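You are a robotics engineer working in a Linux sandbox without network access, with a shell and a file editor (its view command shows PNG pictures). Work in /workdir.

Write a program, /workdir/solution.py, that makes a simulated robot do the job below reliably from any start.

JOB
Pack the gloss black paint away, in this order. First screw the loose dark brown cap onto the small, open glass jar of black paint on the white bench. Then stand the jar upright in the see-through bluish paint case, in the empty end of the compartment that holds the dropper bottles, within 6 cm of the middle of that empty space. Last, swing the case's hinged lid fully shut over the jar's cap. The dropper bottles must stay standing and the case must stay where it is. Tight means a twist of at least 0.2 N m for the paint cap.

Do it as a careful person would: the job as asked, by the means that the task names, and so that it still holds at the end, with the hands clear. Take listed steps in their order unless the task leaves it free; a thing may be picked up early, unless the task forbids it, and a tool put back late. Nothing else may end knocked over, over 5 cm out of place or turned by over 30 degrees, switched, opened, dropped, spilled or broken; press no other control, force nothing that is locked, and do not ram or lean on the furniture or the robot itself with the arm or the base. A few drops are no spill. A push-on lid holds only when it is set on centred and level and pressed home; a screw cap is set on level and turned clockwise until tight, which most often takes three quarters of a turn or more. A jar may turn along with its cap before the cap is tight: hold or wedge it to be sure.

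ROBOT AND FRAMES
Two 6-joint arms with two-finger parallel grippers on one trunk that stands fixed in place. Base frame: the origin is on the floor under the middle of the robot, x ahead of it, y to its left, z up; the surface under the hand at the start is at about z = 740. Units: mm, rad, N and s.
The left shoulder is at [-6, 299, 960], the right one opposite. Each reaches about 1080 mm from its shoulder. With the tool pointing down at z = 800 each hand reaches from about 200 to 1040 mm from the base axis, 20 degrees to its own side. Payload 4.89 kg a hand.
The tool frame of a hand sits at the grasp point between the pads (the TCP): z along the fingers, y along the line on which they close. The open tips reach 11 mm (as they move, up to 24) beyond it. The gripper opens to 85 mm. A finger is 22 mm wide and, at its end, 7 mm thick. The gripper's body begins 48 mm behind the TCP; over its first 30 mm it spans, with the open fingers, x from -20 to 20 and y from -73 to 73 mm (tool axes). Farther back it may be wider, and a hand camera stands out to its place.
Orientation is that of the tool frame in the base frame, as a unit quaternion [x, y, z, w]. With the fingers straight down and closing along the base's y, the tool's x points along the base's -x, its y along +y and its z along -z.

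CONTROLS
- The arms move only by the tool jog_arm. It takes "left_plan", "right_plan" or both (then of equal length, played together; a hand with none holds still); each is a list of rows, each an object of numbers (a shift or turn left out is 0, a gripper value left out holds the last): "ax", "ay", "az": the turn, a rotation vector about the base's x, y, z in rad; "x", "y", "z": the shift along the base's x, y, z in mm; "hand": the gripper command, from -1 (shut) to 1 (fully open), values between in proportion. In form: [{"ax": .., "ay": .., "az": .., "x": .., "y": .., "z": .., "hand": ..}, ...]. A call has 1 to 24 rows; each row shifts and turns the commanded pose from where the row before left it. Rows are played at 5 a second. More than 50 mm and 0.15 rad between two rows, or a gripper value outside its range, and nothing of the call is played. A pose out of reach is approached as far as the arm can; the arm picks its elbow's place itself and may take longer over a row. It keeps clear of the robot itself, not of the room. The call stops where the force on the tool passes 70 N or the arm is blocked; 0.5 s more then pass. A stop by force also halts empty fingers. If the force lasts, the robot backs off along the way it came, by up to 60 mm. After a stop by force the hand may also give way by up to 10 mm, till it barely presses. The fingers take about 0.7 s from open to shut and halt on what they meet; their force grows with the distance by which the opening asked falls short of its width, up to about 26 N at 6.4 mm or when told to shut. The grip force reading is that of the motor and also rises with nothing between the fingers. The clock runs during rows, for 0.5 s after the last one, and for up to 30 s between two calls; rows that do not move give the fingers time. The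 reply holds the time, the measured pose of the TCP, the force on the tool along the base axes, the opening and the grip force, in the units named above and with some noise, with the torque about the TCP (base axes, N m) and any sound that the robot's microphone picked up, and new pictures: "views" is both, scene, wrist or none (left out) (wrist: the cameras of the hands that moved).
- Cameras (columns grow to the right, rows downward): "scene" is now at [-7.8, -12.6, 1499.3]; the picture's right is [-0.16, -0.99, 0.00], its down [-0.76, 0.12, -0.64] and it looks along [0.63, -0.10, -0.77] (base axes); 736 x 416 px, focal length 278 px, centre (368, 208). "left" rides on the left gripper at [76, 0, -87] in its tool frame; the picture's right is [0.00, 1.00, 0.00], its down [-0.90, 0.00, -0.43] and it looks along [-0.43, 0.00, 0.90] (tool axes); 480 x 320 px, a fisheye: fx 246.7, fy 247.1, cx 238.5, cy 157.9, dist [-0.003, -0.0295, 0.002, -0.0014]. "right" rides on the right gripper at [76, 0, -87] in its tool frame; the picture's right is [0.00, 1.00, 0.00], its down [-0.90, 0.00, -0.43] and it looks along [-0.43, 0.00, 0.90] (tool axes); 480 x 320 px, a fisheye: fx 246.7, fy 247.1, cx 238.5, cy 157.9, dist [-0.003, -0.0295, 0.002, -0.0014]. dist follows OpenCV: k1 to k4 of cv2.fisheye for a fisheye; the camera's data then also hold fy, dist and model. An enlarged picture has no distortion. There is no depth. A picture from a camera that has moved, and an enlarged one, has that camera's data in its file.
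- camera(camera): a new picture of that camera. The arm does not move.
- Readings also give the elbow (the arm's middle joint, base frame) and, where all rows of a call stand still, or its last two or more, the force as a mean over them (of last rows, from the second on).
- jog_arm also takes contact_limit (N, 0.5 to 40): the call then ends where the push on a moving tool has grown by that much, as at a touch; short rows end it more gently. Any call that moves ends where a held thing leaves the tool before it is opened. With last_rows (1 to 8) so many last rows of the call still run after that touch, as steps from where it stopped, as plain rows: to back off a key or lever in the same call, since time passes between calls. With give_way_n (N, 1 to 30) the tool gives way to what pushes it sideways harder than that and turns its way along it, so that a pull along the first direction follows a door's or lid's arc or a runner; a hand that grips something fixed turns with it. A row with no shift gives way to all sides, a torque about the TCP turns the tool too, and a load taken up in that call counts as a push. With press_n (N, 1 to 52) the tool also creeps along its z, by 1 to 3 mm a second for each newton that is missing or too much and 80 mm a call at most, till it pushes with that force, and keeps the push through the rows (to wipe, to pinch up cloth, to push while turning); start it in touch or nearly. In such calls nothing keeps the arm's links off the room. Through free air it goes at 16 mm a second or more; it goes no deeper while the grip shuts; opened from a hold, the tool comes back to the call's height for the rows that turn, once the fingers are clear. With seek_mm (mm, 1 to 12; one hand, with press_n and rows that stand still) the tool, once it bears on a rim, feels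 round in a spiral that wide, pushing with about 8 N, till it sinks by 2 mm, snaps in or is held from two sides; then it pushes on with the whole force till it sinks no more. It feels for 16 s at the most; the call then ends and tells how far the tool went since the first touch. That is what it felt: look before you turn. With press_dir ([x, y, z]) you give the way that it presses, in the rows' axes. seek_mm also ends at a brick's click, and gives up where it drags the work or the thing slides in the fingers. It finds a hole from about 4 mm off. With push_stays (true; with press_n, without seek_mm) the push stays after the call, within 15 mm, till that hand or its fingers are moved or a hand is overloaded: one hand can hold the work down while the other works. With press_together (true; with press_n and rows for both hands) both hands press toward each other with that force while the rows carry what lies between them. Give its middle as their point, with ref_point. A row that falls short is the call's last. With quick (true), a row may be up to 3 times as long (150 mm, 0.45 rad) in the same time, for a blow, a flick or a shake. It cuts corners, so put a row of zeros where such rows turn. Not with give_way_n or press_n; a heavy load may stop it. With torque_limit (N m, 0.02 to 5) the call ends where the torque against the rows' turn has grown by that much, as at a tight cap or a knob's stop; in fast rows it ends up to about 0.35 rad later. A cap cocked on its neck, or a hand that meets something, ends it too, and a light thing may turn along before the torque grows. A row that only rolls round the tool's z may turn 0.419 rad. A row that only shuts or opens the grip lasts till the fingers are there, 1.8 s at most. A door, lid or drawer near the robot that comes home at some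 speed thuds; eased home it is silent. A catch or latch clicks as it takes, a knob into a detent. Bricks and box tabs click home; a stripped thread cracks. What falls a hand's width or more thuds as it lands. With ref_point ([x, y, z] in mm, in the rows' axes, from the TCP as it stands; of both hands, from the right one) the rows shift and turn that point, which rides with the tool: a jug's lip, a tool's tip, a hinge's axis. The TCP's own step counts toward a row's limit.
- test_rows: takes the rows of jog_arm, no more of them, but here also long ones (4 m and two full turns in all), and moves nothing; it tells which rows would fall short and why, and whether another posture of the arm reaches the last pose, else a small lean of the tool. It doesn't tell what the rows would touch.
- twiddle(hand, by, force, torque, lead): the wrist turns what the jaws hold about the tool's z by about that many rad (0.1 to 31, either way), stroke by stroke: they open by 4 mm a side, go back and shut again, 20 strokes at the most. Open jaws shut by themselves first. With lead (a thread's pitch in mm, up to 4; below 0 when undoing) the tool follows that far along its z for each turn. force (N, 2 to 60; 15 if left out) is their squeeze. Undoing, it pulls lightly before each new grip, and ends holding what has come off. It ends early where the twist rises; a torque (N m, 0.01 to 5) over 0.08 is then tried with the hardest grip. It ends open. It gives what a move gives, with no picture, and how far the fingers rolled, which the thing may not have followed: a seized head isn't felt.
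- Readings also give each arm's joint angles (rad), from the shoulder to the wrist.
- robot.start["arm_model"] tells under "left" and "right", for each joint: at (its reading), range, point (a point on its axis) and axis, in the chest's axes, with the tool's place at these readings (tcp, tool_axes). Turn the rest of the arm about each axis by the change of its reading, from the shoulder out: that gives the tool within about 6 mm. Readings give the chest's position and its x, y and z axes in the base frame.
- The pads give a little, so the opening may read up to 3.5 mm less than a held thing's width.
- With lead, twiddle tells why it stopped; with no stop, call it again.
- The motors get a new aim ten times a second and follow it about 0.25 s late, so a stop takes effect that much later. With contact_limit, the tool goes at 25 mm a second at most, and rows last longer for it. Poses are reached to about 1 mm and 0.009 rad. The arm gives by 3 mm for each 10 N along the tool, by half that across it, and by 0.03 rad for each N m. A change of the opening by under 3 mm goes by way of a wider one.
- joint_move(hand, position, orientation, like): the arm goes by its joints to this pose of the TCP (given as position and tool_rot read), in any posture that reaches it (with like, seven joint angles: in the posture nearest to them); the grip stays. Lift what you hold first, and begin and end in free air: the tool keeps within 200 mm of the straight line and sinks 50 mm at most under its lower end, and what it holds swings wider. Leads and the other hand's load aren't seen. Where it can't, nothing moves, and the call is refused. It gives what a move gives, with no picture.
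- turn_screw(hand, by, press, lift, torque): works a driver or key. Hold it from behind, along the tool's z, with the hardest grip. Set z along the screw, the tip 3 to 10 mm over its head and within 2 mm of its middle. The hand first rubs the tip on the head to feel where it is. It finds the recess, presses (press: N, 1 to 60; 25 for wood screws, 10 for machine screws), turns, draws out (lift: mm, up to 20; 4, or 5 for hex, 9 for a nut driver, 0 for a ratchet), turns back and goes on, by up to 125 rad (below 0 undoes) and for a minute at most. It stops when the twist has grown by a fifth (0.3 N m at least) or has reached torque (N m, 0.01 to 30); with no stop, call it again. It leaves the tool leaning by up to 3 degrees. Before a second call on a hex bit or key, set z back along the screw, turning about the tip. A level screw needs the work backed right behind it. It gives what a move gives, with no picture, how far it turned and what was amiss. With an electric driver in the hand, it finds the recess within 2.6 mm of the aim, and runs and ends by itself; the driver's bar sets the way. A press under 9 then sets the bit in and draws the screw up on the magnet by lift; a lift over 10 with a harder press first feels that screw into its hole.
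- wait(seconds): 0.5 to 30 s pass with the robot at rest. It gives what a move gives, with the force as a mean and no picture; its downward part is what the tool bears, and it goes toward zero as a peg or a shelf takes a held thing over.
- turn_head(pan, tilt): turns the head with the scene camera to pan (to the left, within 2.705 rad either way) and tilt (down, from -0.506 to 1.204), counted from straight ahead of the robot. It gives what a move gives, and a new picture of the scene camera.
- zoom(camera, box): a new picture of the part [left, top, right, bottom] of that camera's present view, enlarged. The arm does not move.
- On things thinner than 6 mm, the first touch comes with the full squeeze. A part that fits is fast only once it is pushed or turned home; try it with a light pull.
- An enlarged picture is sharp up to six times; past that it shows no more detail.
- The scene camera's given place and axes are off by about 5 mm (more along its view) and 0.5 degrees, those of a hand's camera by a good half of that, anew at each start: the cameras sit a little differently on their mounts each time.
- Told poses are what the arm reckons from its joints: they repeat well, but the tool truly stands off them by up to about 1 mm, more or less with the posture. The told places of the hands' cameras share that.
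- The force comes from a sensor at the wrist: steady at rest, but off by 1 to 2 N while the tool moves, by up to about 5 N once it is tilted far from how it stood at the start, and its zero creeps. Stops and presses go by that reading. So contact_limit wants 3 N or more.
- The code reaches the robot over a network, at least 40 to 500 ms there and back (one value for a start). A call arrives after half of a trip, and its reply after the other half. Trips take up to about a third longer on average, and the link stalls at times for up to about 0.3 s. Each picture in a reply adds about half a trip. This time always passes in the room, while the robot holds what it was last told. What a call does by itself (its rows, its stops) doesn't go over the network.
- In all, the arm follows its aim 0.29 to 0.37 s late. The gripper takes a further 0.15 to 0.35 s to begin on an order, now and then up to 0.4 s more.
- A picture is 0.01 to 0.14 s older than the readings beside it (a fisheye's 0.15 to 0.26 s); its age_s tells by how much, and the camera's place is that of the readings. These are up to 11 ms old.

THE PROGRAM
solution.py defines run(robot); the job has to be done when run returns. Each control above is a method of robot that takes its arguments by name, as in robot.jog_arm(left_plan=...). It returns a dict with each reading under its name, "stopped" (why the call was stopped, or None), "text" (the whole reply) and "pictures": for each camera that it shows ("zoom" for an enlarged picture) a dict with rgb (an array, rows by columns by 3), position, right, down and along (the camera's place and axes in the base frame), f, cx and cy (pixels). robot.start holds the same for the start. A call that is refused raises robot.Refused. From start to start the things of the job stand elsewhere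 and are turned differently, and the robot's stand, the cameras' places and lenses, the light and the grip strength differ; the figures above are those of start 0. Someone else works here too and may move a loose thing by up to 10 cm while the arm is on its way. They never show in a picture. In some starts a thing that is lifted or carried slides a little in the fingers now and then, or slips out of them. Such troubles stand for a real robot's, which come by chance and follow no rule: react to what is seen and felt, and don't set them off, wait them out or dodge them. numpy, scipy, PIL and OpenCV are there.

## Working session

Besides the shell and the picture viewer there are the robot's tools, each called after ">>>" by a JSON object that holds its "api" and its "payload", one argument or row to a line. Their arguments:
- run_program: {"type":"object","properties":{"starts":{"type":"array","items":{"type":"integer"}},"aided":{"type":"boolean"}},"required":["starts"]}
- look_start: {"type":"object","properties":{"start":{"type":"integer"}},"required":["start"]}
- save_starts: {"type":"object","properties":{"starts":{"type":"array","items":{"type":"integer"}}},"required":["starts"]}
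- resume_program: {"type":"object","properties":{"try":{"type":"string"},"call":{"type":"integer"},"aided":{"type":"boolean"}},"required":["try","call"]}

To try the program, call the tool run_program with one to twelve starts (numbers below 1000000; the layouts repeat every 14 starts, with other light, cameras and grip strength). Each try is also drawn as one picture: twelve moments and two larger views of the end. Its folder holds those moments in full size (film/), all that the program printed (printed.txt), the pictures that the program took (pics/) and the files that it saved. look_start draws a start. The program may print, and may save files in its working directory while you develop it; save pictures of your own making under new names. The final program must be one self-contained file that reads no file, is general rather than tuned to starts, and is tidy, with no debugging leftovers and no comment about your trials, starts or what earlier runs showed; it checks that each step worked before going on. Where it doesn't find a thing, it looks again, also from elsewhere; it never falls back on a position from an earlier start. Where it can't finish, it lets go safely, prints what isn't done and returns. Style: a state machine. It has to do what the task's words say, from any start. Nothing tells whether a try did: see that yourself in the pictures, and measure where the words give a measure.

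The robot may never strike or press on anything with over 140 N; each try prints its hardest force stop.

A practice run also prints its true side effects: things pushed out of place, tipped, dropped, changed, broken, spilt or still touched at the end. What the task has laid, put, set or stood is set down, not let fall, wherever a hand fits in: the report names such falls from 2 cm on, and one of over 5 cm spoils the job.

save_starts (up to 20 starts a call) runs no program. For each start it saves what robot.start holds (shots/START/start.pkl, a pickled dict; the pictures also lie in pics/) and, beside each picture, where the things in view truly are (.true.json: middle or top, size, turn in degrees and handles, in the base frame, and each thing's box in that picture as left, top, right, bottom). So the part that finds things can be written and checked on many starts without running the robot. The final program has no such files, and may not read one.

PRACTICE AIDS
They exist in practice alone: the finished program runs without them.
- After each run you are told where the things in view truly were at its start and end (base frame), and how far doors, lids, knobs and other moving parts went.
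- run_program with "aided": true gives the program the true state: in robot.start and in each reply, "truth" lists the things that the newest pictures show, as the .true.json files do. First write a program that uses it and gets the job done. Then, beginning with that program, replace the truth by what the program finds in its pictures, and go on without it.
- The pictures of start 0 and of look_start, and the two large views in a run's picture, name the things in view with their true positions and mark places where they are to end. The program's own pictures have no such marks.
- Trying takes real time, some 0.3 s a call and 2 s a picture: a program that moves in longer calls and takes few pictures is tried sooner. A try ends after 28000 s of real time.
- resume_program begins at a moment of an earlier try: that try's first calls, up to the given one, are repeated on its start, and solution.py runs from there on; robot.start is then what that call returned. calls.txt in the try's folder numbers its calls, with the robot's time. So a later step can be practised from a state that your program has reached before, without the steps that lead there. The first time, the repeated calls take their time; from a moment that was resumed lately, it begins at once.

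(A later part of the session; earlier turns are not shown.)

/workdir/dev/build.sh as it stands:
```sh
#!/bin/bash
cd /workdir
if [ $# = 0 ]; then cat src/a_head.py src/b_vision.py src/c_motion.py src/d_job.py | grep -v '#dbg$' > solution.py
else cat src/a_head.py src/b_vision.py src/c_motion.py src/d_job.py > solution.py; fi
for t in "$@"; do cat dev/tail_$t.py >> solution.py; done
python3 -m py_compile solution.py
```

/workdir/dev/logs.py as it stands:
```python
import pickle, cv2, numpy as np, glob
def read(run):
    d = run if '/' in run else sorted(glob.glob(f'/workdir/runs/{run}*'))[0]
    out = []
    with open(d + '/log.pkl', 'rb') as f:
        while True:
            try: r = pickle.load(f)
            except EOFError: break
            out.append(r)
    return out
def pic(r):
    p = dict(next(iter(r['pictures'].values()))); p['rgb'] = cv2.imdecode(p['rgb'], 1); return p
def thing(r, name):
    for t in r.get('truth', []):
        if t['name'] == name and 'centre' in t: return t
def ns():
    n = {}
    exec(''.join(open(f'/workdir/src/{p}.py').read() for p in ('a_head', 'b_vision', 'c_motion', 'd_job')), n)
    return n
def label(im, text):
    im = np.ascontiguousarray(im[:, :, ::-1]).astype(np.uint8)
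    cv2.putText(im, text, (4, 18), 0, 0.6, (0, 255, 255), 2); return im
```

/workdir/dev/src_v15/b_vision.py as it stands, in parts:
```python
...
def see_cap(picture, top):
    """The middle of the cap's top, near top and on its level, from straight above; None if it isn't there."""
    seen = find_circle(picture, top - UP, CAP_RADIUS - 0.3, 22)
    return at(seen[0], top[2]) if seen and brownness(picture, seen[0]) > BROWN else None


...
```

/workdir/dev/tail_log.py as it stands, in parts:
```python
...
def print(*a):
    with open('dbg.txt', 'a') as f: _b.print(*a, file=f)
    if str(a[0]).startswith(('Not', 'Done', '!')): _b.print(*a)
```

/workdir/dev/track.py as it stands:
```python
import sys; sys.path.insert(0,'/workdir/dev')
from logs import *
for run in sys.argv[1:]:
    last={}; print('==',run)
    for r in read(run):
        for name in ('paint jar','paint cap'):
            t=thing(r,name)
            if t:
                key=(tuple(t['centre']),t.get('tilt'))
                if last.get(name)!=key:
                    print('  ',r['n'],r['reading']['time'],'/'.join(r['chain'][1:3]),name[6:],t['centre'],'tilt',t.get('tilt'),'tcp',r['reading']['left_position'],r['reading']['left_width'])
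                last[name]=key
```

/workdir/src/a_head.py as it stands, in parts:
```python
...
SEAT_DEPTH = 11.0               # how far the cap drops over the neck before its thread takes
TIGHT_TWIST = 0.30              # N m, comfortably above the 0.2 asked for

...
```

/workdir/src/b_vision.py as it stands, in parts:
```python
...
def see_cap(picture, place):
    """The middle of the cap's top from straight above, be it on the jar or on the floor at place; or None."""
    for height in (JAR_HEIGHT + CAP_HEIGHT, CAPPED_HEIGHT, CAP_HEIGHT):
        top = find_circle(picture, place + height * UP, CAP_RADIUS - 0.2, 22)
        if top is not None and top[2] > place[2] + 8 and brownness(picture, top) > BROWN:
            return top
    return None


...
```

```bash
cd /workdir; cat runs/016_start1/dbg.txt | tail -22; python3 dev/track.py 016_start1 | tail -24; for s in 0 3 4 6 7 8 9 10; do echo == $s; grep -E "shift|err|touch|seek" runs/016_start$s/dbg.txt; done
```

```text
  case score 0.218
  rim 1.0 0.94 1.0 -3.9
  free 78.0 190.0
  case [ 560.8 -160.2    0. ] -0.792 [656.2 -66.1 744. ]
survey 9.7
  things [([7.0, 535.0], False), ([-16.0, 474.0], True), ([115.0, 558.0], False)]
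calibrate 17.5
  shift [ 1.47 -0.59 -1.06]
  rim 1.0 0.94 1.0 -3.4
  jar [945.67 215.23 740.  ] case [ 559.4 -159.4    0. ] -0.792
take_cap 28.6
  cap [890.1364666  183.66189848 755.50871853]
  at [890.5 183.4 766.5] 32.9
set_cap 48.1
  jar [945.45414499 215.00237537 770.61340339] edges [0.1 0. ] 32.9
! fault at ('set_cap', 3, 0.1) 360.5
! slipped in set_cap [945.1 215.2 815.3]
survey 56.8
  things [([44.0, 541.0], True)]
take_cap 64.7
  cap [967.43147387 193.32059213 791.27416722]
Not done: screw the cap on tight, stand the jar in the case, shut the lid (there is no room to turn the cap).
== 016_start1
   1 1.9 find_case/go jar [946.0, 215.0, 763.0] tilt 0 tcp [360.5, 144.9, 1267.2] 85.1
   7 17.5 survey/sightings cap [891.0, 184.0, 748.0] tilt 0 tcp [801.5, 166.0, 1019.8] 85.1
   27 45.9 take_cap cap [891.0, 184.0, 749.0] tilt 0 tcp [890.5, 183.4, 766.5] 32.9
   29 48.1 take_cap/rise cap [891.0, 184.0, 807.0] tilt 0 tcp [890.0, 183.4, 825.4] 32.9
   30 50.4 set_cap/look_down cap [966.0, 289.0, 806.0] tilt 0 tcp [965.6, 288.5, 824.3] 32.9
   33 50.4 set_cap/left_picture cap [966.0, 289.0, 807.0] tilt 0 tcp [965.6, 288.5, 824.3] 32.9
   34 53.2 set_cap/go cap [947.0, 215.0, 808.0] tilt 0 tcp [946.2, 214.9, 826.0] 32.9
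   35 57.8 survey/rise jar [968.0, 194.0, 763.0] tilt 0 tcp [944.8, 215.5, 825.5] 0.0
   35 57.8 survey/rise cap [968.0, 194.0, 784.0] tilt 0 tcp [944.8, 215.5, 825.5] 0.0
== 0
  shift [ 4.29 -1.79 -3.99]
  err [-0.27 -0.06  3.1 ]
  touch True [ 0.03  0.54 -0.8 ] 32.8
! seek [  1.83   3.44 -11.3 ]
== 3
  shift [ 5.23 -3.92 -2.16]
  err [0.33 0.03 3.3 ]
  touch True [ 0.33 -0.07 -0.6 ] 32.9
! seek [ -0.57   3.33 -11.3 ]
== 4
  shift [ 4.63 -2.8   2.21]
  err [-0.23 -0.2   2.9 ]
  touch True [ -0.43  -0.2  -10.8 ] 32.8
== 6
  shift [ 1.78 -0.71  0.77]
  err [-0.05  0.07  3.9 ]
  touch True [  0.35   0.37 -11.1 ] 32.8
== 7
  shift [-2.03  0.91 -0.76]
  err [-0.09  0.17  2.7 ]
  touch True [  0.31  -0.33 -11.2 ] 32.9
== 8
  shift [ 2.69 -0.42  2.35]
  err [0.52 0.39 3.  ]
  touch True [ 0.42  0.29 -0.3 ] 32.8
! seek [ -2.68  -1.81 -10.7 ]
== 9
  shift [-5.41  1.54  3.48]
  err [0.23 0.14 3.2 ]
  touch True [ 0.23  0.14 -0.5 ] 32.9
! seek [ -0.27  -2.76 -10.8 ]
== 10
  shift [-1.88 -0.34  0.63]
  err [0.22 0.53 2.2 ]
  touch True [ 0.32  0.63 -1.6 ] 32.8
! seek [ -0.38  -3.17 -12.3 ]
```

```bash
cd /workdir; dev/build.sh log; cat dev/scan.py
```

```text
import sys,os; sys.path.insert(0,'/workdir/dev')
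from logs import *
for run in sorted(os.listdir('/workdir/runs')):
    if run[:3]<sys.argv[1] or not os.path.exists(f'/workdir/runs/{run}/log.pkl'): continue
    last={}; rel={}; notes=[]
    for r in read(run):
        tcp=np.array(r['reading']['left_position']); held=28<r['reading']['left_width']<36
        for name in ('paint jar','paint cap'):
            t=thing(r,name)
            if not t: continue
            c=np.array(t['centre']); near=np.linalg.norm((c-tcp)[:2])<12 and held
            if name in last and not near and not last[name][1] and np.linalg.norm(c-last[name][0])>5: notes.append(f"moved {name} n{r['n']} {r['chain'][1]} {c-last[name][0]}")
            if name=='paint cap':
                if near:
                    d=c-tcp
                    if name in rel and np.linalg.norm(d-rel[name])>2.9: notes.append(f"slid n{r['n']} {r['chain'][1]} {(d-rel[name]).round()} tilt {t.get('tilt')}")
                    if name not in rel or np.linalg.norm(d-rel[name])>2.9: rel[name]=d
                else: rel.pop(name,None)
            if (t.get('tilt') or 0)>4 and not (name in last and last[name][2]>4): notes.append(f"tilt {name} n{r['n']} {r['chain'][1]} {t['tilt']}")
            last[name]=(c,near,t.get('tilt') or 0)
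    if notes: print(run,notes[:5])
```

>>> {"api": "run_program", "payload": {
  "starts": [2001,2002,2003,2004,2005,2006,2007,2008,2009,2010,2011,2012],
  "aided": true
}}

```text
start 2001: the program ran to its end; ended at 190 s after 102 calls; force stops 0; side effects: none; picture: runs/017_start2001/film.png
truly, at the start (base frame, mm): paint jar middle [456.0, 467.0, 763.0], turned -35.0 degrees; paint case lid middle [611.0, 235.0, 948.0], turned to 100.0 degrees (shut 0.0, open 100.0)
truly, at the end (base frame, mm): paint jar middle [511.0, 365.0, 767.0], turned 75.0 degrees; paint case top [507.0, 235.0, 744.0], turned 180.0 degrees; paint case lid middle [467.0, 235.0, 826.0], turned to -0.0 degrees (shut 0.0, open 100.0); dropper bottle middle [438.0, 220.0, 784.0], turned -180.0 degrees; dropper bottle middle [438.0, 194.0, 784.0], turned 180.0 degrees; dropper bottle middle [438.0, 274.0, 784.0], turned -180.0 degrees; paint case middle [471.0, 235.0, 784.0], turned 180.0 degrees; dropper bottle middle [438.0, 167.0, 784.0], turned -180.0 degrees; dropper bottle middle [438.0, 301.0, 784.0], turned -180.0 degrees; dropper bottle middle [465.0, 221.0, 784.0], turned -180.0 degrees; dropper bottle middle [465.0, 194.0, 784.0], turned -180.0 degrees; dropper bottle middle [465.0, 274.0, 784.0], turned -180.0 degrees; dropper bottle middle [465.0, 167.0, 784.0], turned -180.0 degrees; dropper bottle middle [465.0, 301.0, 784.0], turned -180.0 degrees; dropper bottle middle [491.0, 221.0, 784.0], turned -180.0 degrees; dropper bottle middle [491.0, 247.0, 784.0], turned -180.0 degrees
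truly, parts that move: paint case lid turns from 0 (shut) to 100 (open) degrees: 100 at the start, -0 to 100 on the way, -0 at the end; airbrush trigger slides from 0 (shut) to 4 (open) mm: -0 at the start, -0 to -0 on the way, -0 at the end
Done: the capped jar stands in the shut case.

start 2002: the program ran to its end; ended at 154 s after 83 calls; force stops 0; side effects: none; picture: runs/017_start2002/film.png
truly, at the start (base frame, mm): paint jar middle [785.0, 10.0, 763.0], turned -99.0 degrees; paint case top [560.0, -156.0, 744.0], turned 135.0 degrees; paint case lid middle [634.0, -231.0, 948.0], turned to 100.0 degrees (shut 0.0, open 100.0); dropper bottle middle [501.0, -270.0, 784.0], turned 135.0 degrees; dropper bottle middle [482.0, -251.0, 784.0], turned 135.0 degrees; dropper bottle middle [520.0, -251.0, 784.0], turned 135.0 degrees; dropper bottle middle [501.0, -232.0, 784.0], turned 135.0 degrees; dropper bottle middle [463.0, -270.0, 784.0], turned 135.0 degrees; dropper bottle middle [520.0, -288.0, 784.0], turned 135.0 degrees; dropper bottle middle [539.0, -269.0, 784.0], turned 135.0 degrees; dropper bottle middle [463.0, -232.0, 784.0], turned 135.0 degrees; dropper bottle middle [482.0, -213.0, 784.0], turned 135.0 degrees; dropper bottle middle [539.0, -232.0, 784.0], turned 135.0 degrees; dropper bottle middle [520.0, -213.0, 784.0], turned 135.0 degrees; dropper bottle middle [444.0, -251.0, 784.0], turned 135.0 degrees; dropper bottle middle [558.0, -250.0, 784.0], turned 135.0 degrees
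truly, at the end (base frame, mm): paint jar middle [654.0, -65.0, 767.0], turned 161.0 degrees; paint case top [560.0, -156.0, 744.0], turned 135.0 degrees; paint case lid middle [531.0, -128.0, 826.0], turned to -0.0 degrees (shut 0.0, open 100.0); dropper bottle middle [501.0, -118.0, 784.0], turned 135.0 degrees; dropper bottle middle [482.0, -137.0, 784.0], turned 135.0 degrees; dropper bottle middle [539.0, -80.0, 784.0], turned 135.0 degrees; paint case middle [534.0, -131.0, 784.0], turned 135.0 degrees; dropper bottle middle [463.0, -156.0, 784.0], turned 135.0 degrees; dropper bottle middle [520.0, -137.0, 784.0], turned 135.0 degrees; dropper bottle middle [558.0, -61.0, 784.0], turned 135.0 degrees; dropper bottle middle [501.0, -156.0, 784.0], turned 135.0 degrees; dropper bottle middle [558.0, -99.0, 784.0], turned 135.0 degrees; dropper bottle middle [482.0, -175.0, 784.0], turned 135.0 degrees; dropper bottle middle [577.0, -80.0, 784.0], turned 135.0 degrees; dropper bottle middle [539.0, -156.0, 784.0], turned 135.0 degrees; dropper bottle middle [558.0, -137.0, 784.0], turned 135.0 degrees
truly, parts that move: paint case lid turns from 0 (shut) to 100 (open) degrees: 100 at the start, -0 to 100 on the way, -0 at the end; airbrush trigger slides from 0 (shut) to 4 (open) mm: -0 at the start, -0 to -0 on the way, -0 at the end; pressure knob turns from 0 (shut) to 240 (open) degrees: 120 at the start, 120 to 120 on the way, 120 at the end
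Done: the capped jar stands in the shut case.

start 2003: the program ran to its end; ended at 195 s after 82 calls; force stops 0; side effects: none; picture: runs/017_start2003/film.png
truly, at the start (base frame, mm): paint jar middle [946.0, 215.0, 763.0], turned -148.0 degrees; paint case top [560.0, -156.0, 744.0], turned 135.0 degrees; paint case lid middle [634.0, -231.0, 948.0], turned to 100.0 degrees (shut 0.0, open 100.0)
truly, at the end (base frame, mm): paint jar middle [655.0, -64.0, 767.0], turned 111.0 degrees; paint case top [560.0, -156.0, 744.0], turned 135.0 degrees; paint case lid middle [531.0, -128.0, 826.0], turned to -0.0 degrees (shut 0.0, open 100.0); dropper bottle middle [501.0, -118.0, 784.0], turned 135.0 degrees; dropper bottle middle [482.0, -137.0, 784.0], turned 135.0 degrees; dropper bottle middle [539.0, -80.0, 784.0], turned 135.0 degrees; paint case middle [534.0, -131.0, 784.0], turned 135.0 degrees; dropper bottle middle [463.0, -156.0, 784.0], turned 135.0 degrees; dropper bottle middle [558.0, -61.0, 784.0], turned 135.0 degrees; dropper bottle middle [520.0, -137.0, 784.0], turned 135.0 degrees; dropper bottle middle [501.0, -156.0, 784.0], turned 135.0 degrees; dropper bottle middle [558.0, -99.0, 784.0], turned 135.0 degrees; dropper bottle middle [482.0, -175.0, 784.0], turned 135.0 degrees; dropper bottle middle [577.0, -80.0, 784.0], turned 135.0 degrees; dropper bottle middle [539.0, -156.0, 784.0], turned 135.0 degrees; dropper bottle middle [558.0, -137.0, 784.0], turned 135.0 degrees
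truly, parts that move: paint case lid turns from 0 (shut) to 100 (open) degrees: 100 at the start, -0 to 100 on the way, -0 at the end; airbrush trigger slides from 0 (shut) to 4 (open) mm: -0 at the start, -0 to -0 on the way, -0 at the end; pressure knob turns from 0 (shut) to 240 (open) degrees: 120 at the start, 120 to 120 on the way, 120 at the end; compressor switch turns from -14 (shut) to 14 (open) degrees: -14 at the start, -14 to -14 on the way, -14 at the end
Done: the capped jar stands in the shut case.

start 2004: the program ran to its end; ended at 155 s after 85 calls; force stops 0; side effects: none; picture: runs/017_start2004/film.png
truly, at the start (base frame, mm): paint jar middle [831.0, 339.0, 763.0], turned 157.0 degrees; paint case top [595.0, -121.0, 744.0], turned 135.0 degrees; paint case lid middle [669.0, -195.0, 948.0], turned to 100.0 degrees (shut 0.0, open 100.0); dropper bottle middle [498.0, -121.0, 784.0], turned 135.0 degrees; dropper bottle middle [460.0, -159.0, 784.0], turned 135.0 degrees; dropper bottle middle [498.0, -158.0, 784.0], turned 135.0 degrees; dropper bottle middle [517.0, -102.0, 784.0], turned 135.0 degrees; dropper bottle middle [517.0, -140.0, 784.0], turned 135.0 degrees; dropper bottle middle [442.0, -178.0, 784.0], turned 135.0 degrees; dropper bottle middle [479.0, -177.0, 784.0], turned 135.0 degrees; dropper bottle middle [536.0, -121.0, 784.0], turned 135.0 degrees; dropper bottle middle [517.0, -177.0, 784.0], turned 135.0 degrees; dropper bottle middle [536.0, -83.0, 784.0], turned 135.0 degrees; dropper bottle middle [423.0, -196.0, 784.0], turned 135.0 degrees; dropper bottle middle [536.0, -158.0, 784.0], turned 135.0 degrees; dropper bottle middle [498.0, -196.0, 784.0], turned 135.0 degrees
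truly, at the end (base frame, mm): paint jar middle [691.0, -29.0, 767.0], turned 57.0 degrees; paint case top [595.0, -121.0, 744.0], turned 135.0 degrees; paint case lid middle [567.0, -93.0, 826.0], turned to -0.0 degrees (shut 0.0, open 100.0); dropper bottle middle [536.0, -83.0, 784.0], turned 135.0 degrees; dropper bottle middle [574.0, -45.0, 784.0], turned 135.0 degrees; dropper bottle middle [517.0, -102.0, 784.0], turned 135.0 degrees; paint case middle [570.0, -96.0, 784.0], turned 135.0 degrees; dropper bottle middle [593.0, -26.0, 784.0], turned 135.0 degrees; dropper bottle middle [555.0, -102.0, 784.0], turned 135.0 degrees; dropper bottle middle [498.0, -121.0, 784.0], turned 135.0 degrees; dropper bottle middle [593.0, -64.0, 784.0], turned 135.0 degrees; dropper bottle middle [536.0, -121.0, 784.0], turned 135.0 degrees; dropper bottle middle [612.0, -45.0, 784.0], turned 135.0 degrees; dropper bottle middle [517.0, -140.0, 784.0], turned 135.0 degrees; dropper bottle middle [593.0, -102.0, 784.0], turned 135.0 degrees; dropper bottle middle [574.0, -120.0, 784.0], turned 135.0 degrees
truly, parts that move: paint case lid turns from 0 (shut) to 100 (open) degrees: 100 at the start, -0 to 100 on the way, -0 at the end; airbrush trigger slides from 0 (shut) to 4 (open) mm: -0 at the start, -0 to -0 on the way, -0 at the end
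Done: the capped jar stands in the shut case.

start 2005: the program ran to its end; ended at 167 s after 85 calls; force stops 0; side effects: none; picture: runs/017_start2005/film.png
truly, at the start (base frame, mm): paint jar middle [692.0, 81.0, 763.0], turned 130.0 degrees; paint case top [560.0, -156.0, 744.0], turned 135.0 degrees; paint case lid middle [634.0, -231.0, 948.0], turned to 100.0 degrees (shut 0.0, open 100.0)
truly, at the end (base frame, mm): paint jar middle [657.0, -63.0, 767.0], turned 30.0 degrees; paint case top [560.0, -156.0, 744.0], turned 135.0 degrees; paint case lid middle [531.0, -128.0, 826.0], turned to -0.0 degrees (shut 0.0, open 100.0); dropper bottle middle [501.0, -118.0, 784.0], turned 135.0 degrees; dropper bottle middle [539.0, -80.0, 784.0], turned 135.0 degrees; dropper bottle middle [482.0, -137.0, 784.0], turned 135.0 degrees; dropper bottle middle [558.0, -61.0, 784.0], turned 135.0 degrees; paint case middle [534.0, -131.0, 784.0], turned 135.0 degrees; dropper bottle middle [520.0, -137.0, 784.0], turned 135.0 degrees; dropper bottle middle [463.0, -156.0, 784.0], turned 135.0 degrees; dropper bottle middle [558.0, -99.0, 784.0], turned 135.0 degrees; dropper bottle middle [501.0, -156.0, 784.0], turned 135.0 degrees; dropper bottle middle [577.0, -80.0, 784.0], turned 135.0 degrees; dropper bottle middle [482.0, -175.0, 784.0], turned 135.0 degrees; dropper bottle middle [558.0, -137.0, 784.0], turned 135.0 degrees; dropper bottle middle [539.0, -156.0, 784.0], turned 135.0 degrees
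truly, parts that move: paint case lid turns from 0 (shut) to 100 (open) degrees: 100 at the start, -0 to 100 on the way, -0 at the end; airbrush trigger slides from 0 (shut) to 4 (open) mm: -0 at the start, -0 to -0 on the way, -0 at the end; compressor switch turns from -14 (shut) to 14 (open) degrees: -14 at the start, -14 to -14 on the way, -14 at the end
! seek [ -2.53   2.22 -10.9 ]
Done: the capped jar stands in the shut case.

start 2006: the program ran to its end; ended at 177 s after 86 calls; force stops 0; side effects: none; picture: runs/017_start2006/film.png
truly, at the start (base frame, mm): paint jar middle [380.0, 732.0, 763.0], turned 118.0 degrees; paint case lid middle [611.0, 235.0, 948.0], turned to 100.0 degrees (shut 0.0, open 100.0); dropper bottle middle [491.0, 60.0, 784.0], turned -180.0 degrees; dropper bottle middle [438.0, 60.0, 784.0], turned -180.0 degrees; dropper bottle middle [491.0, 87.0, 784.0], turned -180.0 degrees; dropper bottle middle [438.0, 87.0, 784.0], turned -180.0 degrees; dropper bottle middle [518.0, 60.0, 784.0], turned -180.0 degrees; dropper bottle middle [464.0, 114.0, 784.0], turned -180.0 degrees; dropper bottle middle [518.0, 87.0, 784.0], turned -180.0 degrees; dropper bottle middle [491.0, 114.0, 784.0], turned -180.0 degrees; dropper bottle middle [438.0, 114.0, 784.0], turned -180.0 degrees; dropper bottle middle [518.0, 114.0, 784.0], turned -180.0 degrees; dropper bottle middle [545.0, 60.0, 784.0], turned -180.0 degrees; dropper bottle middle [464.0, 140.0, 784.0], turned -180.0 degrees; dropper bottle middle [491.0, 140.0, 784.0], turned -180.0 degrees; dropper bottle middle [545.0, 114.0, 784.0], turned -180.0 degrees
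truly, at the end (base frame, mm): paint jar middle [510.0, 366.0, 767.0], turned 19.0 degrees; paint case top [506.0, 235.0, 744.0], turned 180.0 degrees; paint case lid middle [467.0, 235.0, 826.0], turned to -0.0 degrees (shut 0.0, open 100.0); dropper bottle middle [438.0, 221.0, 784.0], turned -180.0 degrees; dropper bottle middle [437.0, 274.0, 784.0], turned -180.0 degrees; dropper bottle middle [438.0, 194.0, 784.0], turned -180.0 degrees; paint case middle [471.0, 235.0, 784.0], turned 180.0 degrees; dropper bottle middle [437.0, 301.0, 784.0], turned -180.0 degrees; dropper bottle middle [464.0, 221.0, 784.0], turned -180.0 degrees; dropper bottle middle [438.0, 167.0, 784.0], turned -180.0 degrees; dropper bottle middle [464.0, 274.0, 784.0], turned -180.0 degrees; dropper bottle middle [464.0, 194.0, 784.0], turned -180.0 degrees; dropper bottle middle [464.0, 301.0, 784.0], turned -180.0 degrees; dropper bottle middle [464.0, 167.0, 784.0], turned -180.0 degrees; dropper bottle middle [491.0, 248.0, 784.0], turned -180.0 degrees; dropper bottle middle [491.0, 221.0, 784.0], turned -180.0 degrees
truly, parts that move: paint case lid turns from 0 (shut) to 100 (open) degrees: 100 at the start, -0 to 100 on the way, -0 at the end; pressure knob turns from 0 (shut) to 240 (open) degrees: 120 at the start, 120 to 120 on the way, 120 at the end; airbrush trigger slides from 0 (shut) to 4 (open) mm: -0 at the start, -0 to -0 on the way, -0 at the end
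Done: the capped jar stands in the shut case.

start 2007: the program ran to its end; ended at 210 s after 116 calls; force stops 0; side effects: none; picture: runs/017_start2007/film.png
truly, at the start (base frame, mm): paint jar middle [636.0, 98.0, 763.0], turned -25.0 degrees; paint case top [560.0, -156.0, 744.0], turned 135.0 degrees; paint case lid middle [634.0, -231.0, 948.0], turned to 100.0 degrees (shut 0.0, open 100.0)
truly, at the end (base frame, mm): paint jar middle [655.0, -64.0, 767.0], turned 85.0 degrees; paint case top [560.0, -156.0, 744.0], turned 135.0 degrees; paint case lid middle [531.0, -128.0, 826.0], turned to -0.0 degrees (shut 0.0, open 100.0); dropper bottle middle [501.0, -118.0, 784.0], turned 135.0 degrees; dropper bottle middle [539.0, -80.0, 784.0], turned 135.0 degrees; dropper bottle middle [482.0, -137.0, 784.0], turned 135.0 degrees; paint case middle [534.0, -131.0, 784.0], turned 135.0 degrees; dropper bottle middle [558.0, -61.0, 784.0], turned 135.0 degrees; dropper bottle middle [520.0, -137.0, 784.0], turned 135.0 degrees; dropper bottle middle [463.0, -156.0, 784.0], turned 135.0 degrees; dropper bottle middle [558.0, -99.0, 784.0], turned 135.0 degrees; dropper bottle middle [501.0, -156.0, 784.0], turned 135.0 degrees; dropper bottle middle [577.0, -80.0, 784.0], turned 135.0 degrees; dropper bottle middle [482.0, -175.0, 784.0], turned 135.0 degrees; dropper bottle middle [558.0, -137.0, 784.0], turned 135.0 degrees; dropper bottle middle [539.0, -156.0, 784.0], turned 135.0 degrees
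truly, parts that move: paint case lid turns from 0 (shut) to 100 (open) degrees: 100 at the start, -0 to 100 on the way, -0 at the end; airbrush trigger slides from 0 (shut) to 4 (open) mm: -0 at the start, -0 to -0 on the way, -0 at the end
! seek [ -1.1    1.69 -10.8 ]
Done: the capped jar stands in the shut case.

start 2008: the program ran to its end; ended at 161 s after 87 calls; force stops 0; side effects: none; picture: runs/017_start2008/film.png
truly, at the start (base frame, mm): paint jar middle [448.0, 554.0, 763.0], turned 15.0 degrees; paint case top [456.0, 285.0, 744.0], turned 180.0 degrees; paint case lid middle [561.0, 285.0, 948.0], turned to 100.0 degrees (shut 0.0, open 100.0); dropper bottle middle [388.0, 110.0, 784.0], turned -180.0 degrees; dropper bottle middle [441.0, 110.0, 784.0], turned -180.0 degrees; dropper bottle middle [388.0, 137.0, 784.0], turned -180.0 degrees
truly, at the end (base frame, mm): paint jar middle [460.0, 417.0, 767.0], turned -86.0 degrees; paint case top [456.0, 285.0, 744.0], turned 180.0 degrees; paint case lid middle [417.0, 285.0, 826.0], turned to -0.0 degrees (shut 0.0, open 100.0); dropper bottle middle [388.0, 244.0, 784.0], turned -180.0 degrees; dropper bottle middle [388.0, 217.0, 784.0], turned -180.0 degrees; dropper bottle middle [388.0, 271.0, 784.0], turned -180.0 degrees; dropper bottle middle [414.0, 244.0, 784.0], turned -180.0 degrees; paint case middle [421.0, 285.0, 784.0], turned 180.0 degrees; dropper bottle middle [414.0, 217.0, 784.0], turned -180.0 degrees; dropper bottle middle [388.0, 163.0, 784.0], turned -180.0 degrees; dropper bottle middle [414.0, 271.0, 784.0], turned -180.0 degrees; dropper bottle middle [414.0, 190.0, 784.0], turned -180.0 degrees; dropper bottle middle [388.0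, 324.0, 784.0], turned -180.0 degrees; dropper bottle middle [415.0, 163.0, 784.0], turned -180.0 degrees; dropper bottle middle [388.0, 137.0, 784.0], turned -180.0 degrees; dropper bottle middle [441.0, 217.0, 784.0], turned -180.0 degrees
truly, parts that move: paint case lid turns from 0 (shut) to 100 (open) degrees: 100 at the start, -0 to 100 on the way, -0 at the end; airbrush trigger slides from 0 (shut) to 4 (open) mm: -0 at the start, -0 to -0 on the way, -0 at the end
Done: the capped jar stands in the shut case.

start 2009: the program ran to its end; ended at 201 s after 110 calls; force stops 0; side effects: none; picture: runs/017_start2009/film.png
truly, at the start (base frame, mm): paint jar middle [378.0, 614.0, 763.0], turned 149.0 degrees; paint case lid middle [561.0, 285.0, 948.0], turned to 100.0 degrees (shut 0.0, open 100.0)
truly, at the end (base frame, mm): paint jar middle [460.0, 418.0, 767.0], turned 49.0 degrees; paint case top [456.0, 285.0, 744.0], turned 180.0 degrees; paint case lid middle [417.0, 285.0, 826.0], turned to -0.0 degrees (shut 0.0, open 100.0); dropper bottle middle [388.0, 244.0, 784.0], turned -180.0 degrees; dropper bottle middle [388.0, 217.0, 784.0], turned -180.0 degrees; dropper bottle middle [388.0, 271.0, 784.0], turned -180.0 degrees; dropper bottle middle [414.0, 244.0, 784.0], turned -180.0 degrees; dropper bottle middle [414.0, 217.0, 784.0], turned -180.0 degrees; dropper bottle middle [388.0, 163.0, 784.0], turned -180.0 degrees; dropper bottle middle [414.0, 271.0, 784.0], turned -180.0 degrees; paint case middle [421.0, 285.0, 784.0], turned 180.0 degrees; dropper bottle middle [414.0, 190.0, 784.0], turned -180.0 degrees; dropper bottle middle [388.0, 324.0, 784.0], turned -180.0 degrees; dropper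 bottle middle [415.0, 163.0, 784.0], turned -180.0 degrees; dropper bottle middle [388.0, 137.0, 784.0], turned -180.0 degrees; dropper bottle middle [441.0, 217.0, 784.0], turned -180.0 degrees
truly, parts that move: paint case lid turns from 0 (shut) to 100 (open) degrees: 100 at the start, -0 to 100 on the way, -0 at the end; pressure knob turns from 0 (shut) to 240 (open) degrees: 120 at the start, 120 to 120 on the way, 120 at the end; airbrush trigger slides from 0 (shut) to 4 (open) mm: -0 at the start, -0 to -0 on the way, -0 at the end
! slid late
! seek [ -0.16   2.88 -10.8 ]
Done: the capped jar stands in the shut case.

start 2010: the program ran to its end; ended at 175 s after 88 calls; force stops 0; side effects: none; picture: runs/017_start2010/film.png
truly, at the start (base frame, mm): paint jar middle [407.0, 756.0, 763.0], turned -73.0 degrees; paint case lid middle [611.0, 235.0, 948.0], turned to 100.0 degrees (shut 0.0, open 100.0)
truly, at the end (base frame, mm): paint jar middle [508.0, 368.0, 767.0], turned -173.0 degrees; paint case top [506.0, 235.0, 744.0], turned 180.0 degrees; paint case lid middle [467.0, 235.0, 826.0], turned to -0.0 degrees (shut 0.0, open 100.0); dropper bottle middle [438.0, 221.0, 784.0], turned -180.0 degrees; dropper bottle middle [438.0, 194.0, 784.0], turned -180.0 degrees; dropper bottle middle [438.0, 274.0, 784.0], turned -180.0 degrees; paint case middle [471.0, 235.0, 784.0], turned 180.0 degrees; dropper bottle middle [438.0, 167.0, 784.0], turned -180.0 degrees; dropper bottle middle [464.0, 221.0, 784.0], turned -180.0 degrees; dropper bottle middle [438.0, 301.0, 784.0], turned -180.0 degrees; dropper bottle middle [464.0, 194.0, 784.0], turned -180.0 degrees; dropper bottle middle [464.0, 274.0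, 784.0], turned -180.0 degrees; dropper bottle middle [464.0, 167.0, 784.0], turned -180.0 degrees; dropper bottle middle [464.0, 301.0, 784.0], turned -180.0 degrees; dropper bottle middle [491.0, 221.0, 784.0], turned -180.0 degrees; dropper bottle middle [491.0, 247.0, 784.0], turned -180.0 degrees
truly, parts that move: paint case lid turns from 0 (shut) to 100 (open) degrees: 100 at the start, -0 to 100 on the way, -0 at the end; airbrush trigger slides from 0 (shut) to 4 (open) mm: -0 at the start, -0 to -0 on the way, -0 at the end; pressure knob turns from 0 (shut) to 240 (open) degrees: 120 at the start, 120 to 120 on the way, 120 at the end; compressor switch turns from -14 (shut) to 14 (open) degrees: -14 at the start, -14 to -14 on the way, -14 at the end
Done: the capped jar stands in the shut case.

start 2011: the program ran to its end; ended at 176 s after 81 calls; force stops 0; side effects: none; picture: runs/017_start2011/film.png
truly, at the start (base frame, mm): paint jar middle [409.0, 694.0, 763.0], turned 178.0 degrees; paint case lid middle [561.0, 285.0, 948.0], turned to 100.0 degrees (shut 0.0, open 100.0)
truly, at the end (base frame, mm): paint jar middle [458.0, 415.0, 767.0], turned 77.0 degrees; paint case top [456.0, 285.0, 744.0], turned 180.0 degrees; paint case lid middle [417.0, 285.0, 826.0], turned to -0.0 degrees (shut 0.0, open 100.0); dropper bottle middle [388.0, 244.0, 784.0], turned -180.0 degrees; dropper bottle middle [388.0, 217.0, 784.0], turned -180.0 degrees; dropper bottle middle [388.0, 271.0, 784.0], turned -180.0 degrees; dropper bottle middle [414.0, 244.0, 784.0], turned -180.0 degrees; dropper bottle middle [414.0, 217.0, 784.0], turned -180.0 degrees; dropper bottle middle [388.0, 163.0, 784.0], turned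 -180.0 degrees; dropper bottle middle [414.0, 271.0, 784.0], turned -180.0 degrees; paint case middle [421.0, 285.0, 784.0], turned 180.0 degrees; dropper bottle middle [414.0, 190.0, 784.0], turned -180.0 degrees; dropper bottle middle [388.0, 324.0, 784.0], turned -180.0 degrees; dropper bottle middle [388.0, 137.0, 784.0], turned -180.0 degrees; dropper bottle middle [415.0, 163.0, 784.0], turned -180.0 degrees; dropper bottle middle [441.0, 217.0, 784.0], turned -180.0 degrees
truly, parts that move: paint case lid turns from 0 (shut) to 100 (open) degrees: 100 at the start, -0 to 100 on the way, -0 at the end; airbrush trigger slides from 0 (shut) to 4 (open) mm: -0 at the start, -0 to -0 on the way, -0 at the end; pressure knob turns from 0 (shut) to 240 (open) degrees: 120 at the start, 120 to 120 on the way, 120 at the end
! seek [  0.95   0.46 -10.8 ]
Done: the capped jar stands in the shut case.

start 2012: the program ran to its end; ended at 170 s after 80 calls; force stops 0; side effects: none; picture: runs/017_start2012/film.png
truly, at the start (base frame, mm): paint jar middle [345.0, 822.0, 763.0], turned 75.0 degrees; paint case top [456.0, 285.0, 744.0], turned 180.0 degrees; paint case lid middle [561.0, 285.0, 948.0], turned to 100.0 degrees (shut 0.0, open 100.0)
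truly, at the end (base frame, mm): paint jar middle [460.0, 418.0, 767.0], turned -23.0 degrees; paint case top [456.0, 285.0, 744.0], turned 180.0 degrees; paint case lid middle [417.0, 285.0, 826.0], turned to -0.0 degrees (shut 0.0, open 100.0); dropper bottle middle [388.0, 244.0, 784.0], turned -180.0 degrees; dropper bottle middle [388.0, 217.0, 784.0], turned -180.0 degrees; dropper bottle middle [388.0, 271.0, 784.0], turned -180.0 degrees; dropper bottle middle [414.0, 244.0, 784.0], turned -180.0 degrees; dropper bottle middle [414.0, 217.0, 784.0], turned -180.0 degrees; dropper bottle middle [388.0, 163.0, 784.0], turned -180.0 degrees; dropper bottle middle [414.0, 271.0, 784.0], turned -180.0 degrees; paint case middle [421.0, 285.0, 784.0], turned 180.0 degrees; dropper bottle middle [415.0, 190.0, 784.0], turned -180.0 degrees; dropper bottle middle [388.0, 324.0, 784.0], turned -180.0 degrees; dropper bottle middle [415.0, 163.0, 784.0], turned -180.0 degrees; dropper bottle middle [388.0, 137.0, 784.0], turned -180.0 degrees; dropper bottle middle [441.0, 217.0, 784.0], turned -180.0 degrees
truly, parts that move: paint case lid turns from 0 (shut) to 100 (open) degrees: 100 at the start, -0 to 100 on the way, -0 at the end; airbrush trigger slides from 0 (shut) to 4 (open) mm: -0 at the start, -0 to -0 on the way, -0 at the end; pressure knob turns from 0 (shut) to 240 (open) degrees: 120 at the start, 120 to 120 on the way, 120 at the end
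Done: the capped jar stands in the shut case.
```

```bash
cd /workdir; python3 dev/scan.py 017; cat runs/017_start2007/dbg.txt | tail -45; for s in 2001 2007; do python3 - <<E
import sys; sys.path.insert(0,'dev')
from logs import *
L=read('017_start$s')
last=None
for r in L:
    for t in r.get('truth',[]):
        if t['name']=='paint case':
            v=(t.get('centre') or t.get('top'), t.get('yaw'))
            key='centre' in t
            if key and v!=last: print(r['n'], r['chain'][1:], v); last=v
E
done
```

```text
017_start2005 ['slid n45 screw_cap [-2. -2. -0.] tilt 0']
017_start2009 ['slid n38 put_cap_back [ 1. -0.  6.] tilt 0']
017_start2010 ['slid n51 carry_jar [ 0.  3. -1.] tilt 0']
find_case 0.0
  case score 0.261
measure_case 3.2
  case score 0.214
  rim 1.0 0.94 1.0 -7.2
  free 74.0 190.0
  case [ 563.1 -157.2    0. ] -0.787 [656.6 -64.  744. ]
survey 10.8
  things [([-14.0, 469.0], True), ([-129.0, 236.0], False), ([97.0, 547.0], False)]
calibrate 18.7
  shift [ 1.4  -0.79 -6.21]
  rim 1.0 0.88 1.0 -4.0
  jar [636.31  99.12 740.  ] case [ 561.2 -156.5    0. ] -0.786
take_cap 25.4
  cap [891.48403535 184.98611549 755.35565244]
  at [891.3 185.2 766.9] 32.4
set_cap 44.2
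  jar [636.45867235  99.15959933 770.83040838] edges [0.2 0.1] 32.4
  err [-0.5  -0.71  3.5 ]
  touch True [ 0.2  -0.91 -0.5 ] 32.4
! seek [ -1.1    1.69 -10.8 ]
screw_cap 63.2
  stroke 1.05 None [636.3 100.2 802. ] [0.05, 0.04, 0.04] 32.4
  stroke 1.05 None [636.8 100.  801. ] [-0.09, -0.1, 0.02] 33.1
  stroke 1.05 None [637.2  99.9 800.4] [0.04, 0.08, 0.03] 32.8
  stroke 1.05 None [637.2 100.1 799.7] [0.03, -0.06, 0.03] 32.4
  stroke 1.05 None [637.5  99.8 798.5] [0.07, -0.01, 0.09] 33.1
  stroke 1.05 None [638.5  99.8 797.7] [0.11, 0.01, 0.06] 32.4
  sunk 5.3 797.8
carry_jar 112.6
tighten 129.1
  hold 32.8
  twist 0.31 0.31 [0.06, -0.06, -0.33] 32.4 32.8
stand_jar 150.1
  down [655.  -63.8 801.9] 1.6
  stands [655.41638019 -63.31757511 792.79915221]
shut_lid 172.3
  v -70 40
  out click
press_lid 199.8
  press True 0.4 None
Done: the capped jar stands in the shut case.
3 ['measure_case'] ([471.0, 235.0, 784.0], 180.0)
3 ['measure_case'] ([534.0, -131.0, 784.0], 135.0)
```

```bash
cd /workdir; grep -h "^  cap \[" runs/017*/dbg.txt | awk '{print $NF}' | tr -d ']' | tr '\n' ' '; echo; grep -h "^  stands \[" runs/017*/dbg.txt | awk '{print $NF}' | tr -d ']'| tr '\n' ' '; echo; grep -h "sunk" runs/017*/dbg.txt| tr '\n' ' '; echo;  grep -h "down" runs/017*/dbg.txt | awk '{print $NF}'| tr '\n' ' '; echo; grep -h "press True" runs/017*/dbg.txt | tr '\n' ' '; python3 - <<'E'
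import sys,os,collections; sys.path.insert(0,'dev')
from logs import *
# where is each uniquely named thing seen in case-independent groups: list distinct positions per (layout,name)
seen=collections.defaultdict(lambda: collections.defaultdict(set))
for run in sorted(os.listdir('runs')):
    if run[:3] not in('013','014','015','017') or not os.path.exists(f'runs/{run}/log.pkl'): continue
    lay=int(run.split('start')[1])%14
    for r in read(run):
        for t in r.get('truth',[]):
            if t['name'] in('paint jar','paint cap','paint case lid','dropper bottle') or 'centre' not in t: continue
            seen[(lay,t['name'])][tuple((np.array(t['centre'][:2])/1).round())].add(run)
for k,v in sorted(seen.items()):
    pts=[]
    for p in v:
        if all(np.hypot(p[0]-q[0],p[1]-q[1])>4 for q in pts): pts.append(p)
    if len(pts)>1 and k[1] not in ('spare mixing cup','paint stirrer','spare airbrush') or len(pts)>3: print(k,len(pts), pts[:6] if len(pts)<5 else '')
E
```

```text
755.44158219 755.28804573 756.32280518 755.52135119  755.50655131 755.35565244 755.86877823 755.52646089 755.39289253 755.54178298 755.84953944 755.61260539 
793.19030603 793.07856143  793.01880357 792.95159796 793.01761198 792.79915221 793.09401171 793.42781449 793.14048477 792.86350678 793.34817752 
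  sunk 4.8 797.5   sunk 2.3 800.0   sunk 3.1 799.4   sunk 3.2 799.5   sunk 2.7 800.0   sunk 3.2 799.1   sunk 5.3 797.8   sunk 2.7 800.1   sunk 3.6 799.1   sunk 2.5 799.8   sunk 2.6 800.5   sunk 3.4 799.5 
2.2 -0.3 -0.1 0.2 -0.3 0.4 1.6 -0.4 3.6 0.3 -0.4 -1.1 0.2 
  press True 1.5 None   press True 1.6 None   press True 0.6 None   press True 0.2 None   press True 0.9 None   press True 1.0 None   press True 0.4 None   press True 0.6 None   press True 1.1 None   press True 0.5 None   press True 1.1 None   press True 0.9 None 
```

```bash
cd /workdir; python3 - <<'E'
import sys; sys.path.insert(0,'dev')
from logs import *
for r in read('017_start2008'):
    if 'tighten' in r['chain']: print(r['n'], r['control'], str(r['arguments'])[:70], r['reading']['left_ft_torque'], r['reading']['right_ft_torque'])
E
sed -n 52,70p runs/017_start2008/calls.txt | cut -c1-150
cp solution.py dev/keep.py
cat > solution.py <<'E'
def run(robot):
    print(robot.start['left_ft_torque'])
    for i in range(22):
        r = robot.jog_arm(left_plan=[{"az": 0.02}] * 2 + [{"x": 0.0}] * 3)
        print(round(0.04 * (i + 1), 2), r['left_ft_torque'][2], r['right_ft_torque'][2])
E
```

```text
54 jog_arm {'right_plan': [{'x': 3.4093079236890276, 'y': 6.092492621290148, 'z': [-0.04, -0.01, 0.0] [0.13, -0.09, 0.02]
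55 jog_arm {'right_plan': [{'x': 0.7144633895123889, 'y': 0.25994097032122454, 'z [-0.06, 0.01, 0.0] [0.11, -0.08, 0.04]
56 wait {'seconds': 0.5} [-0.04, 0.01, 0.0] [0.11, -0.09, 0.04]
57 jog_arm {'right_plan': [{'hand': -1.0}]} [0.05, 0.0, -0.01] [0.05, -0.09, 0.0]
58 jog_arm {'left_plan': [{'az': -0.04}, {'az': -0.04}, {'x': 0.0}, {'x': 0.0}, { [0.07, 0.01, 0.15] [0.01, -0.07, -0.11]
59 jog_arm {'left_plan': [{'az': -0.0375}, {'az': -0.0375}, {'x': 0.0}, {'x': 0.0 [0.08, 0.02, 0.21] [0.0, -0.13, -0.24]
60 jog_arm {'left_plan': [{'az': -0.0225}, {'az': -0.0225}, {'x': 0.0}, {'x': 0.0 [0.09, 0.07, 0.25] [0.0, -0.15, -0.22]
61 jog_arm {'left_plan': [{'az': -0.012499999999999997}, {'az': -0.01249999999999 [0.04, -0.01, 0.26] [0.05, -0.07, -0.24]
62 jog_arm {'left_plan': [{'az': -0.01}, {'az': -0.01}, {'x': 0.0}, {'x': 0.0}, { [0.03, 0.02, 0.27] [0.07, -0.09, -0.25]
63 jog_arm {'left_plan': [{'az': -0.01}, {'az': -0.01}, {'x': 0.0}, {'x': 0.0}, { [0.09, 0.01, 0.3] [0.0, -0.09, -0.27]
64 jog_arm {'right_plan': [{'hand': 0.41176470588235303}]} [-0.02, -0.02, 0.0] [0.1, -0.07, 0.03]
65 jog_arm {'right_plan': [{'x': -5.861162608185452, 'y': -10.185536998255316, 'z [-0.03, -0.02, 0.0] [0.14, -0.11, -0.01]
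52 81.9 s jog_arm
53 84.1 s jog_arm
54 86.0 s jog_arm
55 87.0 s jog_arm
56 88.1 s wait
57 89.7 s jog_arm
58 91.4 s jog_arm
59 93.2 s jog_arm
60 94.9 s jog_arm
61 96.7 s jog_arm
62 98.4 s jog_arm
63 100.2 s jog_arm
64 101.7 s jog_arm
65 103.3 s jog_arm
66 105.0 s jog_arm
67 110.6 s jog_arm
68 111.5 s jog_arm
69 113.6 s jog_arm
70 114.9 s jog_arm
```

>>> {"api": "resume_program", "payload": {
  "try": "017_start2008",
  "call": 63
}}

```text
start 2008: the program ran to its end; ended at 139 s after 22 calls; force stops 0; side effects: gloss black is still touched; gloss black/cap is still touched; picture: runs/018_start2008/film.png
truly, at the start (base frame, mm): paint jar middle [448.0, 554.0, 763.0], turned 15.0 degrees; paint case top [456.0, 285.0, 744.0], turned 180.0 degrees; paint case lid middle [561.0, 285.0, 948.0], turned to 100.0 degrees (shut 0.0, open 100.0); dropper bottle middle [388.0, 110.0, 784.0], turned -180.0 degrees; dropper bottle middle [441.0, 110.0, 784.0], turned -180.0 degrees; dropper bottle middle [388.0, 137.0, 784.0], turned -180.0 degrees
truly, at the end (base frame, mm): paint jar middle [444.0, 418.0, 896.0], turned -116.0 degrees; paint case top [456.0, 285.0, 744.0], turned 180.0 degrees; paint case lid middle [561.0, 285.0, 948.0], turned to 100.0 degrees (shut 0.0, open 100.0); paint cap middle [444.0, 418.0, 915.0], turned -70.0 degrees; dropper bottle middle [441.0, 351.0, 784.0], turned -180.0 degrees; dropper bottle middle [468.0, 351.0, 784.0], turned -180.0 degrees; dropper bottle middle [414.0, 351.0, 784.0], turned -180.0 degrees; dropper bottle middle [495.0, 351.0, 784.0], turned -180.0 degrees; dropper bottle middle [388.0, 351.0, 784.0], turned -180.0 degrees; dropper bottle middle [441.0, 324.0, 784.0],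 turned -180.0 degrees; dropper bottle middle [468.0, 324.0, 784.0], turned -180.0 degrees; dropper bottle middle [414.0, 324.0, 784.0], turned -180.0 degrees; dropper bottle middle [522.0, 351.0, 784.0], turned -180.0 degrees; dropper bottle middle [495.0, 324.0, 784.0], turned -180.0 degrees; dropper bottle middle [388.0, 324.0, 784.0], turned -180.0 degrees; dropper bottle middle [441.0, 297.0, 784.0], turned -180.0 degrees
truly, parts that move: paint case lid turns from 0 (shut) to 100 (open) degrees: 100 at the start, 100 to 100 on the way, 100 at the end; pressure knob turns from 0 (shut) to 240 (open) degrees: 120 at the start, 120 to 120 on the way, 120 at the end
[0.09, 0.01, 0.3]
0.04 -0.22 0.25
0.08 -0.26 0.3
0.12 -0.22 0.26
0.16 -0.18 0.2
0.2 -0.15 0.18
0.24 -0.12 0.08
0.28 -0.08 0.12
0.32 -0.05 0.05
0.36 -0.03 0.03
0.4 -0.03 0.08
0.44 -0.03 0.08
0.48 -0.03 0.05
0.52 -0.03 0.06
0.56 -0.04 0.06
0.6 -0.01 0.06
0.64 -0.03 0.02
0.68 -0.03 0.04
0.72 -0.04 0.05
0.76 -0.02 0.08
0.8 -0.04 0.06
0.84 -0.03 0.1
0.88 -0.04 0.06
```

```bash
cd /workdir; python3 - <<'E'
p='src/b_vision.py'; s=open(p).read(); s=s.replace("CAP_RADIUS - 0.2, 22","CAP_RADIUS - 0.3, 22"); open(p,'w').write(s)
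p='src/a_head.py'; s=open(p).read(); s=s.replace("TIGHT_TWIST = 0.30 ","TIGHT_TWIST = 0.32 "); open(p,'w').write(s)
E
cat > dev/tail_move.py <<'E'


# ======== dev: wrong beliefs, as after a thing was moved
MOVES = {375.8: ('calibrate', 'jar', (60, -50)), 442.6: ('take_cap', 'cap', (-70, 40)), 390.6: ('set_cap', 'jar', (60, 60)),
         512.3: ('see_cap', 1, (8, 0)), 386.7: ('see_cap', 1, (0, 22)), 151.5: ('see_jar', 3, (5, 0)), 150.1: ('see_jar', 3, (0, 16)),
         351.0: ('see_jar', 3, (50, -30)), 357.0: ('see_jar', 3, (-22, 18))}
_run = run
def run(robot):
    plan = MOVES.get(round(robot.start['left_position'][0], 1))
    print('! plan', plan)
    off = np.r_[plan[2], 0.0]; count = [0]
    if plan[0].startswith('see'):
        f = globals()[plan[0]]
        def g(*a):
            out = f(*a); count[0] += 1
            return out + off if count[0] == plan[1] else out
        globals()[plan[0]] = g
    else:
        f = getattr(Job, plan[0])
        def g(self):
            count[0] += 1
            if count[0] == 1: setattr(self, plan[1], getattr(self, plan[1]) + off)
            return f(self)
        g.__name__ = plan[0]
        setattr(Job, plan[0], g)
    _run(robot)
E
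dev/build.sh log move
```

```text
(no output)
```

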